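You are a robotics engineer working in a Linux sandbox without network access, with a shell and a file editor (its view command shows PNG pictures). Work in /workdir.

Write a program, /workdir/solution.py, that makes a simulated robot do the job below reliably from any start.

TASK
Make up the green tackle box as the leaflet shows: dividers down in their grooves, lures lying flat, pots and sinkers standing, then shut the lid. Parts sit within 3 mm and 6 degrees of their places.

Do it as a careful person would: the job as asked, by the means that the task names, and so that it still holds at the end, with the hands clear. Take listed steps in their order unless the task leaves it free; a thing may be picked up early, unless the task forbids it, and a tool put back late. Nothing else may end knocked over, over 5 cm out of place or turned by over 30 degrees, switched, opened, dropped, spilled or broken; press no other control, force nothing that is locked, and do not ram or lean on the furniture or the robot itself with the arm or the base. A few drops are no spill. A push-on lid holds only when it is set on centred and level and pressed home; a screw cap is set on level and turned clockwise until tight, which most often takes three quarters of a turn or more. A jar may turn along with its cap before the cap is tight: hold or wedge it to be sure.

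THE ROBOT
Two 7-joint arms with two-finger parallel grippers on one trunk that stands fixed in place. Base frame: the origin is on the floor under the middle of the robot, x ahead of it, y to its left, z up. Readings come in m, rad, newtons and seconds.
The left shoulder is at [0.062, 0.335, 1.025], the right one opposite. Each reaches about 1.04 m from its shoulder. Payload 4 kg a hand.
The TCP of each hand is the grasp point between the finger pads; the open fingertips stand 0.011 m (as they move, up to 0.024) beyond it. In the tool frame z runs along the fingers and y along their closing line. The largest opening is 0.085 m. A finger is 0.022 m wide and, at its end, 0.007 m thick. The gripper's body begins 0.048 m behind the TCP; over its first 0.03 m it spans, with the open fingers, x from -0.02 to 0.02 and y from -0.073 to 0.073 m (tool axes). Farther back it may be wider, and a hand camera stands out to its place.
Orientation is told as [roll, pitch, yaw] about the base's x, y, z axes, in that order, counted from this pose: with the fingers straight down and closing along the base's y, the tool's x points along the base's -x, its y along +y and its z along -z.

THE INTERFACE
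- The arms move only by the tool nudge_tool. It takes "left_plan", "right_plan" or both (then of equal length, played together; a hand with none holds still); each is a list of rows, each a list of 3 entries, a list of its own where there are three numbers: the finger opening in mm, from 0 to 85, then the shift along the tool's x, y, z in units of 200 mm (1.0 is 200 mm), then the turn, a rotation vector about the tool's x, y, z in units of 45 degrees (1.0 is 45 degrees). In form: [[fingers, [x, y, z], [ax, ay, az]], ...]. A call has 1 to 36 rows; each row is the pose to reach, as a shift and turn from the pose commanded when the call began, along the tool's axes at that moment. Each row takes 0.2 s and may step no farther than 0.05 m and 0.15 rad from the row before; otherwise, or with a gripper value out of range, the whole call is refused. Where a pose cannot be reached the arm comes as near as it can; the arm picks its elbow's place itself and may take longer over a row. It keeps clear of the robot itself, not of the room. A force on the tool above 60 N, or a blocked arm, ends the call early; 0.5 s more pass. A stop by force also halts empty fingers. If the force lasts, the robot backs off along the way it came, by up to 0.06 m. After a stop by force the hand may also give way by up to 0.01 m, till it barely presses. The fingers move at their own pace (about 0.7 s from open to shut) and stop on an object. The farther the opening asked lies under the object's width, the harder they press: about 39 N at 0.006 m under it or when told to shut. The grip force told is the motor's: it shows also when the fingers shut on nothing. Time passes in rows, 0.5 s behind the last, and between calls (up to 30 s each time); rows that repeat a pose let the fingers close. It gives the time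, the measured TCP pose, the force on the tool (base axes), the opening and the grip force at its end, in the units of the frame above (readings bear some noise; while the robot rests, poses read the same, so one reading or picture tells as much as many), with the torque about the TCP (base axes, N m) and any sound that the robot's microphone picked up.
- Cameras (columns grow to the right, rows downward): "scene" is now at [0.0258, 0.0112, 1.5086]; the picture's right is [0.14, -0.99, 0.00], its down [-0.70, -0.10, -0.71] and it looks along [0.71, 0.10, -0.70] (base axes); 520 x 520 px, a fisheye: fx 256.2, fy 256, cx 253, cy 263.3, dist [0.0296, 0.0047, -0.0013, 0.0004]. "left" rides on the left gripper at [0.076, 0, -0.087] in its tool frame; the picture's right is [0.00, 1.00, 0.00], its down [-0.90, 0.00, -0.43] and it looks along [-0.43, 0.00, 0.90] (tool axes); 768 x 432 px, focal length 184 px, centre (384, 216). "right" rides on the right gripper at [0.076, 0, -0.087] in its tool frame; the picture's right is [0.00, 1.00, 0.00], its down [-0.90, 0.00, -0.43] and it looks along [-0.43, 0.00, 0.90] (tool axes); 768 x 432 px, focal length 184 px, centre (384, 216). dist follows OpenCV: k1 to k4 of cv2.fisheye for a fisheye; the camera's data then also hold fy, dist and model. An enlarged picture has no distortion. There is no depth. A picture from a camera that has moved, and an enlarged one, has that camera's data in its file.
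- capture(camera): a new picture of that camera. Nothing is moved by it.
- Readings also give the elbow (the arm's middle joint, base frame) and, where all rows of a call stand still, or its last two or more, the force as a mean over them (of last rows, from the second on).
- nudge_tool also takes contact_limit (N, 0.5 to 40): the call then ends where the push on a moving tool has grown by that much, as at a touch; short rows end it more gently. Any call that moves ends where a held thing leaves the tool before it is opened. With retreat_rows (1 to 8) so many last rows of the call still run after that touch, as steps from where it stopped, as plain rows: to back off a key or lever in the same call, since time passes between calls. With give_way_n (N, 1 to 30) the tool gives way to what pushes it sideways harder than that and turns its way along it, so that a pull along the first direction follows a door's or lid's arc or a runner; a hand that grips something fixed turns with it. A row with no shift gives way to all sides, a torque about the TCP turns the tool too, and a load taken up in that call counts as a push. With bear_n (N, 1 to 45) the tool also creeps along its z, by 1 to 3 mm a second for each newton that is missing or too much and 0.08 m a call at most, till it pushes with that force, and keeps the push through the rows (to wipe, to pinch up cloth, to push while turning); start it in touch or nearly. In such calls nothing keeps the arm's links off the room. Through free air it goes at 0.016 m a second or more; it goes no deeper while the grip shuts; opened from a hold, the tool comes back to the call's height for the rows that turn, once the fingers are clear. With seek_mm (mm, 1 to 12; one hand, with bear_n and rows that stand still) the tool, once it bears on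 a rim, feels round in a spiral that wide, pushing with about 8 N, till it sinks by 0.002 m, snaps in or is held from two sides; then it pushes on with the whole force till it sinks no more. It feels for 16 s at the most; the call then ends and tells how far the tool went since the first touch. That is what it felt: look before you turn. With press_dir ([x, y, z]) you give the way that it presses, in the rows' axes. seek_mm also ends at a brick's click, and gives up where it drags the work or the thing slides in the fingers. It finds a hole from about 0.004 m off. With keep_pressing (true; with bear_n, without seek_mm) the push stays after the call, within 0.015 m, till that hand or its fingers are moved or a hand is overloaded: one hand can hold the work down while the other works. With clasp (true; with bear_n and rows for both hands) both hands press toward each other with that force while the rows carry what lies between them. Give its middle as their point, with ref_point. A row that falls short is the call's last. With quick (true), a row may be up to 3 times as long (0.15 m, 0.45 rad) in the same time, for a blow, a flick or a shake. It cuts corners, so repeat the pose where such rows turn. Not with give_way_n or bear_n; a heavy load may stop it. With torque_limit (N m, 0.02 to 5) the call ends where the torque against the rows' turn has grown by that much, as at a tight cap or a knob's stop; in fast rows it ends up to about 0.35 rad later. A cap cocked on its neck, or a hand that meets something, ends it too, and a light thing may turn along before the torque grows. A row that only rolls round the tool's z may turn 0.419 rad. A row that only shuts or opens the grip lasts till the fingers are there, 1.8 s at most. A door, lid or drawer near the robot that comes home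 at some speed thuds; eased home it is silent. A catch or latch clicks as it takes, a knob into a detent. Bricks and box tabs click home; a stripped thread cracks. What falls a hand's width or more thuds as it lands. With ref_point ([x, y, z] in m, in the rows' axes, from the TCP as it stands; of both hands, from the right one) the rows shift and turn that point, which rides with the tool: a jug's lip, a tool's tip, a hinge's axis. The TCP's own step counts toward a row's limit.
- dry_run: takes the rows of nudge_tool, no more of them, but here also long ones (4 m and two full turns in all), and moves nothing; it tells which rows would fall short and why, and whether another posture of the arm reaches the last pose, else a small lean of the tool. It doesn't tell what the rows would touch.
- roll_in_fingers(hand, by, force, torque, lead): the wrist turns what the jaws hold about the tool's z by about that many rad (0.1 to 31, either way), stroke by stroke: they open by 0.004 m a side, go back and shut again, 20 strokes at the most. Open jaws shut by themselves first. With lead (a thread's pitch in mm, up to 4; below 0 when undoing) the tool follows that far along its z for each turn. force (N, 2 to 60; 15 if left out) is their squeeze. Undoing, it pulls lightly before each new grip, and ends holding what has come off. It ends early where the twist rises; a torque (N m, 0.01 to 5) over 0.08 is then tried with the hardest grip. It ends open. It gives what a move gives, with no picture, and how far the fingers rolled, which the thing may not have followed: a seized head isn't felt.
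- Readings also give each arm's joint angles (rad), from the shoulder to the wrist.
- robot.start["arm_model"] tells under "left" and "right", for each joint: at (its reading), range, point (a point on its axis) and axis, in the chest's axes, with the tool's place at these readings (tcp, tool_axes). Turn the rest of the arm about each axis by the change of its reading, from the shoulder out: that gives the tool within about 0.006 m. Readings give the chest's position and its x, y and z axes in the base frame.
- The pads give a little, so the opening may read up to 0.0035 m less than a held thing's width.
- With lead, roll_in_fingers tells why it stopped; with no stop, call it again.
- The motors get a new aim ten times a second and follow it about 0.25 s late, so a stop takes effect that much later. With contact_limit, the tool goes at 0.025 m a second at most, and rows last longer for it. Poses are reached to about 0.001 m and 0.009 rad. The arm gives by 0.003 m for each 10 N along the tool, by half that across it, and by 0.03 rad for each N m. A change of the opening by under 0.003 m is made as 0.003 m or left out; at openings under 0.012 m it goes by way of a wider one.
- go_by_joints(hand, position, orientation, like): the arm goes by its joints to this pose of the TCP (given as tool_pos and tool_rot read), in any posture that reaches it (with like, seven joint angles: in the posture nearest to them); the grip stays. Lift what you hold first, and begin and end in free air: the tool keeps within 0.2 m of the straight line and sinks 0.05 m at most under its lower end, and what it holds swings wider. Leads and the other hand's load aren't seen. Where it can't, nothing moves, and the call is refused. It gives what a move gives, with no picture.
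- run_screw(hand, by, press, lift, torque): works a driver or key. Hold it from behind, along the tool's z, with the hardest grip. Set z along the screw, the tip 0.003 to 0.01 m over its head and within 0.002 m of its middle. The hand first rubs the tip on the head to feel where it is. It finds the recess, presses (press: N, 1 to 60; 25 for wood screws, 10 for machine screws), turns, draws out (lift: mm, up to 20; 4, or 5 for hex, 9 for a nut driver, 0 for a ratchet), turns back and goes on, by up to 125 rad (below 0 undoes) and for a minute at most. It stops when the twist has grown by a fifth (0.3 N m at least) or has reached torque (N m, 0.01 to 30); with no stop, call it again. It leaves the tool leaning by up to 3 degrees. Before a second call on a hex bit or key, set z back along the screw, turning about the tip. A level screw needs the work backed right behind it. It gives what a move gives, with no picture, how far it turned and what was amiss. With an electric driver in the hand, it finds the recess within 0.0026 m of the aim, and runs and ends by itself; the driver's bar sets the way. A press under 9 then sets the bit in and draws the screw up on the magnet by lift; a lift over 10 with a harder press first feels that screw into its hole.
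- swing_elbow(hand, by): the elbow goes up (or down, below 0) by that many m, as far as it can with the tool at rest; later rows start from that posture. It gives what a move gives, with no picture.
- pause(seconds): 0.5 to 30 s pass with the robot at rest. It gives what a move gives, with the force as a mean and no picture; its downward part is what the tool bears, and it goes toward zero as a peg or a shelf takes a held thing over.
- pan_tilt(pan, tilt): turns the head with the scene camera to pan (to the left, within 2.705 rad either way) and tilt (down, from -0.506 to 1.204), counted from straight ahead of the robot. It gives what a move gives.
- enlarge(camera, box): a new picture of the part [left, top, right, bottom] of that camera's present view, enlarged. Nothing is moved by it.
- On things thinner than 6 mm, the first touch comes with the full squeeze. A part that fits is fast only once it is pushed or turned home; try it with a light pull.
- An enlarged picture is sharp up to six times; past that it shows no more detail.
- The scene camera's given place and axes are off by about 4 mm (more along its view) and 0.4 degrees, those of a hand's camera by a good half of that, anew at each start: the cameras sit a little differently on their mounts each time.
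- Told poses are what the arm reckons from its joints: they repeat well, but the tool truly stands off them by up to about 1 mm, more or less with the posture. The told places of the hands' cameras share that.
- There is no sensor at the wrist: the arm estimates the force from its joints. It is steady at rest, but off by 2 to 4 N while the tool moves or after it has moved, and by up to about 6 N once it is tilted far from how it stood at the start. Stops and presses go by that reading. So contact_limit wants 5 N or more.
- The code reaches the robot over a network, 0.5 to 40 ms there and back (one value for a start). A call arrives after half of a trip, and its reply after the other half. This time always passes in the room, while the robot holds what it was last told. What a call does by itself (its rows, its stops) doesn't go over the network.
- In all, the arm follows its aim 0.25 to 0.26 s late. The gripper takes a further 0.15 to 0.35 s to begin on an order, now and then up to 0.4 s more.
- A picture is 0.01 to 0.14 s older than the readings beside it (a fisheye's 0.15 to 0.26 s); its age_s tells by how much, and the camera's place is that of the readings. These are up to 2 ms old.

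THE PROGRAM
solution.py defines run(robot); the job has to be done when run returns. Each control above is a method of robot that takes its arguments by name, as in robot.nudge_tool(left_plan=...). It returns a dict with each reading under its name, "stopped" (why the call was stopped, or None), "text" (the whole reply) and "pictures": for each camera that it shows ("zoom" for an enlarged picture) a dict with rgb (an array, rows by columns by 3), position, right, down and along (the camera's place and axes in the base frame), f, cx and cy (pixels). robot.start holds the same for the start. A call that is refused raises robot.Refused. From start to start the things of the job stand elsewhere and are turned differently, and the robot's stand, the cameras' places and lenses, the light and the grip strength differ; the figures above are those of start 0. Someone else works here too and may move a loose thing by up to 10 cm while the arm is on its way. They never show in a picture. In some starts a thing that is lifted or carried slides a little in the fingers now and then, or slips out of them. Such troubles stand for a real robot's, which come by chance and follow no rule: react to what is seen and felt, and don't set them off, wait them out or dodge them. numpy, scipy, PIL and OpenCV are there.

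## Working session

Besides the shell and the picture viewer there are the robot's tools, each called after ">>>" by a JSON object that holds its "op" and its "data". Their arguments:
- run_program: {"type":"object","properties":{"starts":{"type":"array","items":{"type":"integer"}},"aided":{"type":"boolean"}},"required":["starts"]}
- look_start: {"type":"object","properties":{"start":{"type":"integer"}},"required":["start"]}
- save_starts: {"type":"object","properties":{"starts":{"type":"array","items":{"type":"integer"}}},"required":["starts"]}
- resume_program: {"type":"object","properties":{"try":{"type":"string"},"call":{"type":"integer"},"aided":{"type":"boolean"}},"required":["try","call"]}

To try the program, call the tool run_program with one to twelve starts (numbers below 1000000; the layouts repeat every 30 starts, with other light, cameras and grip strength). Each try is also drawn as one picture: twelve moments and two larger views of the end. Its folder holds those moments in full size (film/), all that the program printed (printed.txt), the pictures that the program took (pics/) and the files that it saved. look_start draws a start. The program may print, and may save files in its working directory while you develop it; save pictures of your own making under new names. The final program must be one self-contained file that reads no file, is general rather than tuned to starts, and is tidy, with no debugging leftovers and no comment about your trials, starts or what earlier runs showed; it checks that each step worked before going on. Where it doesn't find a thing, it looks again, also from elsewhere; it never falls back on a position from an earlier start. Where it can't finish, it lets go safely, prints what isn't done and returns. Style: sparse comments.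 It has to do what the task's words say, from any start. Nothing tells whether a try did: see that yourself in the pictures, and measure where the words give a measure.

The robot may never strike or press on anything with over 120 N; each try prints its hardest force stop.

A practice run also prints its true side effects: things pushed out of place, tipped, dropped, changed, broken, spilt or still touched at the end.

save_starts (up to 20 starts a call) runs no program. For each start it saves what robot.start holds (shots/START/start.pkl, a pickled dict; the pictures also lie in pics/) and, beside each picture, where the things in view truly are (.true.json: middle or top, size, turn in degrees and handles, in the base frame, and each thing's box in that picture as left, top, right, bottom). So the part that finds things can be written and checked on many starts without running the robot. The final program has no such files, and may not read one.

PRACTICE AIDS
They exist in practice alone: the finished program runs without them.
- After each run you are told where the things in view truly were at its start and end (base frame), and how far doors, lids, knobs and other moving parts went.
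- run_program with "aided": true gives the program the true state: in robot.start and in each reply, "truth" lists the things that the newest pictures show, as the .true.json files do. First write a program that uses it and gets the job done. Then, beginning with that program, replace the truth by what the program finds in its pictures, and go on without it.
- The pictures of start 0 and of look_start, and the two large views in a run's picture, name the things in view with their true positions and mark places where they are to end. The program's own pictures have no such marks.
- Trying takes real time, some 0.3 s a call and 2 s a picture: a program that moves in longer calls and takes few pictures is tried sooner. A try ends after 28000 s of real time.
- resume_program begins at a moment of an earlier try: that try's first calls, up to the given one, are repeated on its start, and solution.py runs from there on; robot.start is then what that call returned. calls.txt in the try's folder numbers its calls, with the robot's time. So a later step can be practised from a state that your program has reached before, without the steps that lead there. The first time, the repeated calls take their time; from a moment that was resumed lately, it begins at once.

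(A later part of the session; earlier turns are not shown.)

```bash
cd /workdir && cat src/cc_find.py src/d_rig.py; cat exp/dev.py t0.py t1.py build.py dat.py
```

```text
# ---------------------------------------------------------------- finding things

def patches(mask, least, most):
    """Middle, long axis' heading and cells of each patch whose area lies between so many square mm."""
    labels, _ = ndimage.label(mask)
    found = []
    for number, window in enumerate(ndimage.find_objects(labels), 1):
        cells = np.argwhere(labels[window] == number) + [window[0].start, window[1].start]
        if least <= len(cells) * (Map.STEP / MM) ** 2 <= most:
            axis = np.linalg.eigh(np.cov(cells.T))[1][:, 1]
            found.append((cells.mean(0), np.arctan2(axis[1], axis[0]), cells))
    return found


def tidied(mask, close=0, opened=0):
    """The mask with gaps closed, then thin parts removed; sizes in mm."""
    mask = mask.astype(np.uint8)
    for operation, size in ((cv2.MORPH_CLOSE, close), (cv2.MORPH_OPEN, opened)):
        size = 2 * int(size * MM / Map.STEP / 2) + 1
        mask = cv2.morphologyEx(mask, operation, cv2.getStructuringElement(cv2.MORPH_ELLIPSE, (size, size)))
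    return mask > 0


class Scan(Map):
    """A map of the table top, with colours told against the table's own grey."""

    def __init__(self, views, low=(0.12, -0.76), high=(1.0, 0.70)):
        super().__init__(views, TABLE, low, high)
        self.views, self.eye = views, views[0].eye
        self.free = self.seen.copy()
        for view in views:
            self.cover(view.blockers, 3)
        colours = self.log[self.free][::23]
        grey = colours[np.ptp(colours - np.median(colours.mean(1)), axis=1) < 0.3]
        middle = self.free & (np.abs(self.points[..., 0] - 0.52) < 0.13) & (np.abs(self.points[..., 1] + 0.05) < 0.45)
        colours = self.log - np.median(self.log[middle] if middle.sum() > 1e5 else grey if len(grey) else colours, axis=0)
        self.light = colours.mean(2)
        red, yellow = colours[..., 0] - colours[..., 1:].mean(2), 0.866 * (colours[..., 1] - colours[..., 2])
        self.chroma, self.hue = np.hypot(red, yellow), np.arctan2(yellow, red) / DEG
        small = np.clip(128 + 100 * self.light[::2, ::2], 0, 255).astype(np.uint8)
        self.local = self.light - (cv2.resize(cv2.medianBlur(small, 25), self.light.shape[::-1]) - 128.0) / 100

    def coloured(self, low, high, least):
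        return ((self.hue - low) % 360 < high - low) & (self.chroma > least)

    def shadow(self, points, grow=0):
        """The cells that a convex body hides from the camera."""
        drop = np.maximum(self.eye[2] - points[:, 2:], 0.02)
        cells = self.index(self.eye + (points - self.eye) * (self.eye[2] - self.z) / drop)
        ring = cv2.convexHull(np.rint(cells[:, ::-1]).astype(np.int32))
        mask = cv2.fillConvexPoly(np.zeros(self.seen.shape, np.uint8), ring, 1)
        return cv2.polylines(mask, [ring], True, 1, 1 + int(2 * grow * MM / self.STEP)) > 0

    def cover(self, blocks, grow):
        for b in blocks:
            self.free &= ~self.shadow(b[:3] + (grid(*[(-1, 1)] * 3) * b[3:6]) @ b[6:15].reshape(3, 3).T, grow)

    def lifted(self, index, height):
        """The place of something that high which shows at this cell."""
        place = self.place(index)
        return place + (self.eye[:2] - place) * height / (self.eye[2] - self.z)

    def best_view(self, place):
        return min(self.views, key=lambda v: np.abs(v.project(place) / v.rgb.shape[1::-1] - 0.5).max())

    def sights(self, T, shape):
        return [(self.best_view(T[:3, 3]), shape)]

    def table_edges(self):
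        """The x of the table's front edge and the y of the wall at its left."""
        light = cv2.GaussianBlur(self.light, (0, 0), 1)
        (i0, j0), (i1, j1) = self.index([[0.47, -0.45], [0.62, 0.42]]).astype(int)
        ahead = np.quantile(light[4:i0, j0:j1] - light[:i0 - 4, j0:j1], 0.3, axis=1)
        beside = np.quantile(light[i0:i1, j1:], 0.3, axis=0)
        front = np.flatnonzero(ahead > 0.45 * ahead.max()).max(initial=0)
        wall = np.append(np.flatnonzero(beside > 0.2), len(beside))[0]
        return self.place((front + 2, j1 + wall))

    def cards(self):
        """Poses of the two leaflets that stand on the table, each at the middle of its foot."""
        light = cv2.GaussianBlur(self.light, (0, 0), 1)
        behind = np.roll(light, -3, 0)
        plain = (self.chroma < 0.14) & (light < 0.25) & (np.abs(self.local) < 0.25)
        foot = np.clip((behind - np.roll(light, 2, 0) - 0.03) / 0.1, 0, 1) * (behind > 0.03)
        foot *= np.roll(ndimage.uniform_filter1d(plain.astype(np.float32), 16, axis=0), 12, 0) ** 2
        foot = np.where(self.seen, ndimage.maximum_filter1d(foot, 3, axis=0) * self.free, 0.3).astype(np.float32)
        foot[:int(self.index([0.55, 0])[0])] = 0
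        width, slopes, scores = int(CARD_SIZE[0] * MM / self.STEP), np.arange(-0.24, 0.24, 0.008), []
        window = np.concatenate([np.full(40, -0.25 / 40), np.full(width, 1 / width), np.full(40, -0.25 / 40)])
        for slope in slopes:
            lean = np.float32([[1, 0, 0], [slope, 1, -slope * foot.shape[1] / 2]])
            level = cv2.warpAffine(foot, lean, foot.shape[::-1], flags=cv2.INTER_LINEAR | cv2.WARP_INVERSE_MAP)
            scores.append(cv2.filter2D(level, -1, window[None], borderType=cv2.BORDER_CONSTANT)[::2, ::4])
        scores, found = np.array(scores), []
        while len(found) < 2 and scores.max() > 0.25:
            k, row, column = np.array(np.unravel_index(scores.argmax(), scores.shape)) * [1, 2, 4]
            scores[:, :, max(0, (column - width) // 4):(column + width) // 4] = 0
            T = flat_pose(*self.place((row + slopes[k] * (column - foot.shape[1] / 2), column)), -np.arctan(slopes[k]))
            found.append(fit(T, [(view, CARD_SHAPE) for view in self.views],
                             shifts(6 * MM, X) + shifts(40 * MM, T[:3, 1]) + turns(1.5 * DEG, Z))[0])
        return found

    def box(self):
        """Pose and lid angle of the box, or None."""
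        green = tidied(self.coloured(100, 150, 0.11) & self.free, 12, 30)
        found = []
        for _, _, cells in patches(green, 15000, 70000):
            middle, sides, angle = cv2.minAreaRect(cells.astype(np.float32))
            for quarter in (0, 2) if sides[0] > sides[1] else (1, 3):
                T = flat_pose(*self.lifted(middle, 17 * MM), (angle + 90 * quarter) * DEG)
                T, quality = fit(T, [(view, BOX_SHAPE) for view in self.views], shifts(18 * MM, X, Y) + turns(8 * DEG, Z))
                opened, seen = find_lid(T, self.views, np.arange(95, 150, 12) * DEG)
                found.append((quality + seen, T, opened))
        quality, T, opened = max(found, key=lambda f: f[0], default=(0, None, None))
        return (T, opened) if quality > 0.6 else None

    def rack(self):
        """The rack's pose, or None."""
        wood = tidied(self.coloured(5, 65, 0.15) & self.free, 12, 16)
        found = [(None, 0.3)]
        for middle, heading, cells in patches(wood, 4000, 20000):
            T = flat_pose(*self.lifted(middle, 12 * MM), heading)
            found.append(fit(T, self.sights(T, RACK_SHAPE), shifts(25 * MM, T[:3, 0]) + shifts(12 * MM, T[:3, 1])
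                             + turns(8 * DEG, Z)))
        return max(found, key=lambda f: f[1])[0]

    def evidence(self, kind):
        if kind is SINKER:
            return (self.local < -0.13) & (self.chroma < 0.25)
        if kind is POPPER:
            return (self.local > 0.2) & (self.chroma < 0.14) & (self.light > 0.25) | self.coloured(*RED.hue, 0.3)
        if kind is DIVIDER:
            return self.coloured(*kind.hue, 0.1) & (self.chroma < 0.45) & (self.light > 0.1)
        return self.coloured(*kind.hue, 0.2 if kind.round else 0.3)

    def things(self, kind, count, doubts=()):
        """The likeliest things of a kind; each is then covered, so that it isn't found twice."""
        marked = self.evidence(kind) & self.free
        least, most, opened = {"divider": (600, 2600, 9), "lure": (200, 2600, 5), "pot": (50, 1300, 2.5),
                               "sinker": (50, 900, 5)}[kind.form]
        found = []
        for middle, heading, cells in patches(tidied(marked, 5, opened), least, most):
            poses = [] if kind is DIVIDER else [flat_pose(*self.lifted(middle, kind.height * 0.6), heading + a)
                                                 for a in ((0,) if kind.round else (0, np.pi))]
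            if kind.fallen is not None:
                poses += [flat_pose(*self.lifted(middle, kind.width / 2 * MM), heading + a * DEG) @ kind.fallen
                          for a in (range(0, 360, 90) if kind.round else (90,))]
            tried = []
            for T in poses:
                thing = Thing(kind, T)
                thing.T, thing.quality = refit(thing, self.best_view(thing.place), 12 * MM, 25 * DEG)
                inside = self.shadow(apply(thing.T, kind.shape[0][0]))
                overlap = (marked & inside).sum() / max((inside & self.free).sum(), 0.4 * inside.sum(), len(cells))
                thing.quality *= min(1, 0.35 + overlap) * (1 if thing.upright or not kind.round else 0.85)
                tried.append(thing)
            found.append(max(tried, key=lambda thing: thing.quality))
        kept = []
        for thing in sorted(found, key=lambda thing: -thing.quality):
            others = [other.place for other in kept] + [place for sort, place in doubts if sort is kind]
            if len(kept) < count and thing.quality > 0.25 and all(np.linalg.norm(thing.place - p) > 0.02 for p in others):
                kept.append(thing)
                self.free &= ~self.shadow(apply(thing.T, kind.cloud), 5)
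        return kept


def refit(thing, view, reach, spin, blockers=(), rise=0):
    """Fits a thing that rests on something level."""
    moves = shifts(reach, X, Y) + (shifts(rise, Z) if rise else [])
    if not (thing.kind.round and thing.upright):
        moves += turns(spin, Z)
    return fit(thing.T, [(view, thing.kind.shape)], moves, blockers)


def find_lid(box, views, angles):
    """The lid's angle, and the share of its outline seen there."""
    T, quality = max((fit(lid_pose(box, angle), [(view, LID_SHAPE) for view in views],
                          turns(7 * DEG, box[:3, 0]) + shifts(MM, X, Y)) for angle in angles), key=lambda f: f[1])
    local = inverse(box) @ T
    return np.arctan2(local[1, 2], local[1, 1]), quality


# ---------------------------------------------------------------- the robot

class Trouble(Exception):
    """A step didn't go as planned."""


def finger_lines(opening):
    """Sharp edges of both fingers, in the tool's frame."""
    lines = np.array([[(11, 1.6, -33), (11, 1.6, -6)], [(11, 6.7, -32), (11, 6.7, -14)],
                      [(-11, 0.1, -28), (-11, 0.1, -7)], [(7.5, 9.2, -6.7), (7.5, 11, -6.7)],
                      [(11, 0.6, -3), (11, 6, -3)]]) + [0, opening / 2, tip_depth(opening)]
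    return [(line * [1, s, 1] * MM, ANY) for s in (-1, 1) for line in lines]


class Rig:
    """Moves the arms and takes pictures."""

    def __init__(self, robot):
        self.robot, self.now = robot, robot.start
        self.chains = {hand: Chain(robot.start, hand) for hand in HANDS}
        self.asked = {hand: min(85.0, self.width(hand)) for hand in HANDS}
        self.mounts = {hand: inverse(self.tool(hand)) @ View(robot.start["pictures"][hand]).camera for hand in HANDS}
        self.head = None

    def tool(self, hand):
        return pose(self.now[hand + "_tool_pos"],
                    Rotation.from_euler("xyz", self.now[hand + "_tool_rot"]).as_matrix() @ DOWN)

    def joints(self, hand):
        return np.array(self.now[hand + "_joint angles"])

    def width(self, hand):
        return self.now[hand + "_width"] / MM

    def eye(self, hand):
        return (self.tool(hand) @ self.mounts[hand])[:3, 3]

    def follow(self, hand, poses, **options):
        """One row for each pose; returns why the call was stopped, if it was."""
        steps = inverse(self.tool(hand)) @ np.array(poses)
        rows = [[float(self.asked[hand]), (step[:3, 3] / 0.2).tolist(),
                 (Rotation.from_matrix(step[:3, :3]).as_rotvec() / (45 * DEG)).tolist()] for step in steps]
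        self.now = self.robot.nudge_tool(**{hand + "_plan": rows}, **options)
        return self.now["stopped"]

    def slide(self, hand, T, stride=0.02, **options):
        start = self.tool(hand)
        way, spin = T[:3, 3] - start[:3, 3], Rotation.from_matrix(T[:3, :3] @ start[:3, :3].T).as_rotvec()
        rows = int(min(36, 1 + max(np.linalg.norm(way) / stride, np.linalg.norm(spin) / 0.12)))
        return self.follow(hand, [pose(start[:3, 3] + way * s, turn(spin * s) @ start[:3, :3])
                                  for s in np.arange(1, rows + 1) / rows], **options)

    def settle(self, hand, T, within=0.3 * MM):
        """Slides to T and works off what friction in the joints leaves over."""
        for _ in range(5):
            miss = apply(self.tool(hand), Z * 0.024) - apply(T, Z * 0.024)
            if np.linalg.norm(miss * [1, 1, 0.5]) < within and apart(self.tool(hand), T)[1] < 0.5 * DEG:
                return
            if self.slide(hand, T):
                raise Trouble(self.now["stopped"])
        if apart(self.tool(hand), T)[0] > 2 * MM:
            raise Trouble("the arm falls short")

    def grip(self, hand, opening):
        self.asked[hand] = opening
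        self.follow(hand, [self.tool(hand)])
        return self.width(hand)

    def swing(self, hand, q):
        T = self.chains[hand].forward(q)[0][0]
        try:
            self.now = self.robot.go_by_joints(
                hand=hand, position=T[:3, 3].tolist(), like=q.tolist(),
                orientation=Rotation.from_matrix(T[:3, :3] @ DOWN).as_euler("xyz").tolist())
        except self.robot.Refused as refusal:
            raise Trouble(str(refusal))
        if self.now["stopped"]:
            raise Trouble(self.now["stopped"])

    def look(self, hand, points):
        """The hand camera's picture of the part of its view that holds the points."""
        camera = self.tool(hand) @ self.mounts[hand]
        local = apply(inverse(camera), points)
        size = np.array([768, 432])
        pixels = np.clip(size / 2 + 183.5 * local[:, :2] / np.maximum(local[:, 2:], 0.01), 0, size)
        half = size * np.clip((np.ptp(pixels, axis=0) / size).max() / 2, 1 / 12, 0.49)
        middle = np.clip((pixels.min(0) + pixels.max(0)) / 2, half, size - half)
        reply = self.robot.enlarge(camera=hand, box=np.rint([middle - half, middle + half]).astype(int).ravel().tolist())
        return View(reply["pictures"]["zoom"], camera, placed(self.tool(hand), gripper(self.width(hand))))

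    def overlook(self, place, half):
        """The scene camera's picture of what lies round a place."""
        if self.head is None:
            self.now = self.robot.pan_tilt(pan=0.0, tilt=0.9)
            self.head = self.robot.capture(camera="scene")["pictures"]["scene"]
        head = self.head
        x, y, z = (np.dot(place - head["position"], head[k]) for k in ("right", "down", "along"))
        angle = np.arctan2(np.hypot(x, y), z)
        middle = [head["cx"], head["cy"]] + unit(np.array([x, y])) * head["f"] * angle * (1 + head["dist"][0] * angle ** 2)
        box = np.clip(np.rint([middle - half, middle + half]), 0, len(head["rgb"]))
        return View(self.robot.enlarge(camera="scene", box=box.astype(int).ravel().tolist())["pictures"]["zoom"])


import pickle
LOG = []
class Spy:
    """dev only: keeps pictures with readings and truth"""
    def __init__(s, robot):
        s.r = robot; s.start = robot.start; s.Refused = robot.Refused; s.last = robot.start; s.tag = ''; s.truth = robot.start.get('truth'); s.n = 0
    def __getattr__(s, name):
        def call(**kw):
            r = getattr(s.r, name)(**kw); s.n += 1
            if r.get('truth'): s.truth = r['truth']
            if name in ('enlarge', 'capture'):
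                p = dict(list(r['pictures'].values())[0]); p['rgb'] = cv2.imencode('.png', p['rgb'])[1]
                f = sys._getframe(1); chain = []
                while f and len(chain) < 4: chain.append(f.f_code.co_name); f = f.f_back
                LOG.append(dict(pic=p, cam=kw['camera'], tag=s.tag, by=chain[1:], n=s.n, read={k: v for k, v in s.last.items() if k not in ('pictures', 'text', 'truth', 'arm_model')}, truth=r.get('truth')))
            else:
                s.last = r
                extra = [l for l in r['text'].split('\n') if not l.startswith(('t:', 'left', 'right', 'chest', 'head', 'truth'))]
                if extra: print('   [%d %.0fs] %s' % (s.n, r['t'], ' | '.join(extra)[:200]))
            return r
        return call
    def save(s): pickle.dump(LOG, open('log.pkl', 'wb'))
    def things(s, name): return [t for t in s.truth if name in t['name']]
import sys
import sys,glob,os,time
for p in sorted(glob.glob('/workdir/src/[a-z]*.py')): exec(compile(open(p).read(),p,'exec'))
from dat import *
import geo
def draw(view,items,blockers=(),im=None,k=1):
    im=cv2.resize(view.rgb,None,fx=k,fy=k,interpolation=cv2.INTER_CUBIC) if im is None else im
    for T,shape in items:
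        P,N,_=outline(T,shape,view,blockers)
        for u in (view.project(P)+0.5)*k-0.5: cv2.circle(im,(int(u[0]*16),int(u[1]*16)),14,(255,0,255),-1,cv2.LINE_AA,4)
    return im
def crop(view,im,P,k=1,pad=20):
    u=view.project(np.array(P).reshape(-1,3))*k; a=np.maximum(u.min(0)-pad,0).astype(int); b=(u.max(0)+pad).astype(int)
    return im[a[1]:b[1],a[0]:b[0]]
def tbox(truth):
    t=[t for t in truth if 'tackle' in t['name']][0]; return flat_pose(*t['centre'][:2],t['yaw']*DEG)
def diff(T,T0):
    D=inverse(T0)@T; return np.r_[D[:3,3]/MM,Rotation.from_matrix(D[:3,:3]).as_rotvec()/DEG].round(2)
np.set_printoptions(suppress=True,linewidth=200)
def toolpose(read,h): return pose(read[h+'_tool_pos'],Rotation.from_euler('xyz',read[h+'_tool_rot']).as_matrix()@DOWN)
def rectify(view,T,us,vs,k=10,step=2):
    # plane z=0 of T, mm grid
    U=np.arange(us[0],us[1],1/k); V=np.arange(vs[0],vs[1],1/k)
    P=apply(T,grid(V,U,[0])[:,[1,0,2]]*MM).reshape(len(V),len(U),3)
    im=cv2.remap(view.rgb,view.project(P).astype(np.float32),None,cv2.INTER_CUBIC)
    im=(255*(im/255.)**0.6).astype(np.uint8)
    for u in range(int(np.ceil(us[0]/step))*step,us[1],step):
        for v in range(int(np.ceil(vs[0]/step))*step,vs[1],step):
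            cv2.circle(im,(int((u-us[0])*k),int((v-vs[0])*k)),1 if (u%10 or v%10) else 3,(255,0,0),-1)
    for u in range(int(np.ceil(us[0]/10))*10,us[1],10): cv2.putText(im,str(u),(int((u-us[0])*k),12),0,0.45,(0,0,255),1)
    for v in range(int(np.ceil(vs[0]/10))*10,vs[1],10): cv2.putText(im,str(v),(0,int((v-vs[0])*k)),0,0.45,(0,0,255),1)
    return im
from t0 import *
runs=sorted(os.path.basename(r) for r in glob.glob('runs/01[23]_*'))
ims=[]
for r in runs:
    L=load(r); V=[View(e['pic']) for e in L if e['tag']=='tile']; s=int(r.split('start')[1]); t=time.time()
    m=Scan(V); front,wall=m.table_edges(); m.free&=(m.points[...,0]>front)&(m.points[...,1]<wall-0.01)
    cards=m.cards(); m.cover(np.vstack([placed(c,CARD_BODY) for c in cards]),3); m.free&=m.points[...,0]<max(c[0,3] for c in cards)+0.17
    for c in cards:
        T,q=fit(c,[(v,CARD_SHAPE) for v in V],shifts(3*MM,X,Y)+turns(8*DEG,c[:3,1])); print('   card',((c[:2,3]-[front,wall])/MM).round(),round(yaw_of(c)/DEG,1),diff(T,c)[4],round(q,2),end='')
    print(); B,ang=m.box(); m.cover(placed(B,[block((-123,123),(-61,64),(0,34))]),3); m.cover(placed(lid_pose(B,ang),LID_OPAQUE),2)
    R=m.rack(); m.cover(placed(R,[block((-98,98),(-28,28),(0,36))]),3)
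    th=[t_ for k in KINDS for t_ in m.things(k,4 if k is SINKER else 1)]
    tr=geo.truth(s); d=diff(B,tbox(tr)); off=B[:3,3]-tbox(tr)[:3,3]
    out=[]
    for x in th:
        c=[u for u in tr if x.kind.name in u['name']]; e=min([np.linalg.norm((x.place-off-u['centre'])[:2]) for u in c],default=-1)/MM
        out.append(f"{x.kind.name[:3]}{'' if x.upright else '*'} {e:.0f}/{x.quality:.2f}")
    print(s,f'{front:.3f} {wall:.3f}',len(cards),d[[0,1,5]],round(ang/DEG),' '.join(out),round(time.time()-t,1))
    im=np.clip(np.exp(m.log-np.median(m.log[300:450,100:900].reshape(-1,3),0))*110-12,0,255); im[~m.free]=im[~m.free]*0.6+[0,0,70]
    ims.append(im[::-1,::-1])
mont(ims,4,scale=0.42)
import sys
parts=sys.argv[1:]
open('/workdir/solution.py','w').write(''.join(open(p if '/' in p else f'/workdir/src/{p}.py').read() for p in parts))
import pickle,cv2,numpy as np
def load(r):
    L=pickle.load(open(f'/workdir/runs/{r}/log.pkl','rb'))
    for e in L:
        if 'pic' in e: e['pic']['rgb']=cv2.imdecode(e['pic']['rgb'],1)
    return L
def mont(ims,cols,out='/workdir/v.png',scale=1):
    h=max(i.shape[0] for i in ims); w=max(i.shape[1] for i in ims); rows=-(-len(ims)//cols)
    M=np.zeros((h*rows,w*cols,3),np.uint8)
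    for k,i in enumerate(ims):
        if i.ndim==2: i=np.dstack([i]*3)
        M[k//cols*h:k//cols*h+i.shape[0],k%cols*w:k%cols*w+i.shape[1]]=np.clip(i,0,255)
    if scale!=1: M=cv2.resize(M,None,fx=scale,fy=scale,interpolation=cv2.INTER_AREA)
    cv2.imwrite(out,M[...,::-1])
```

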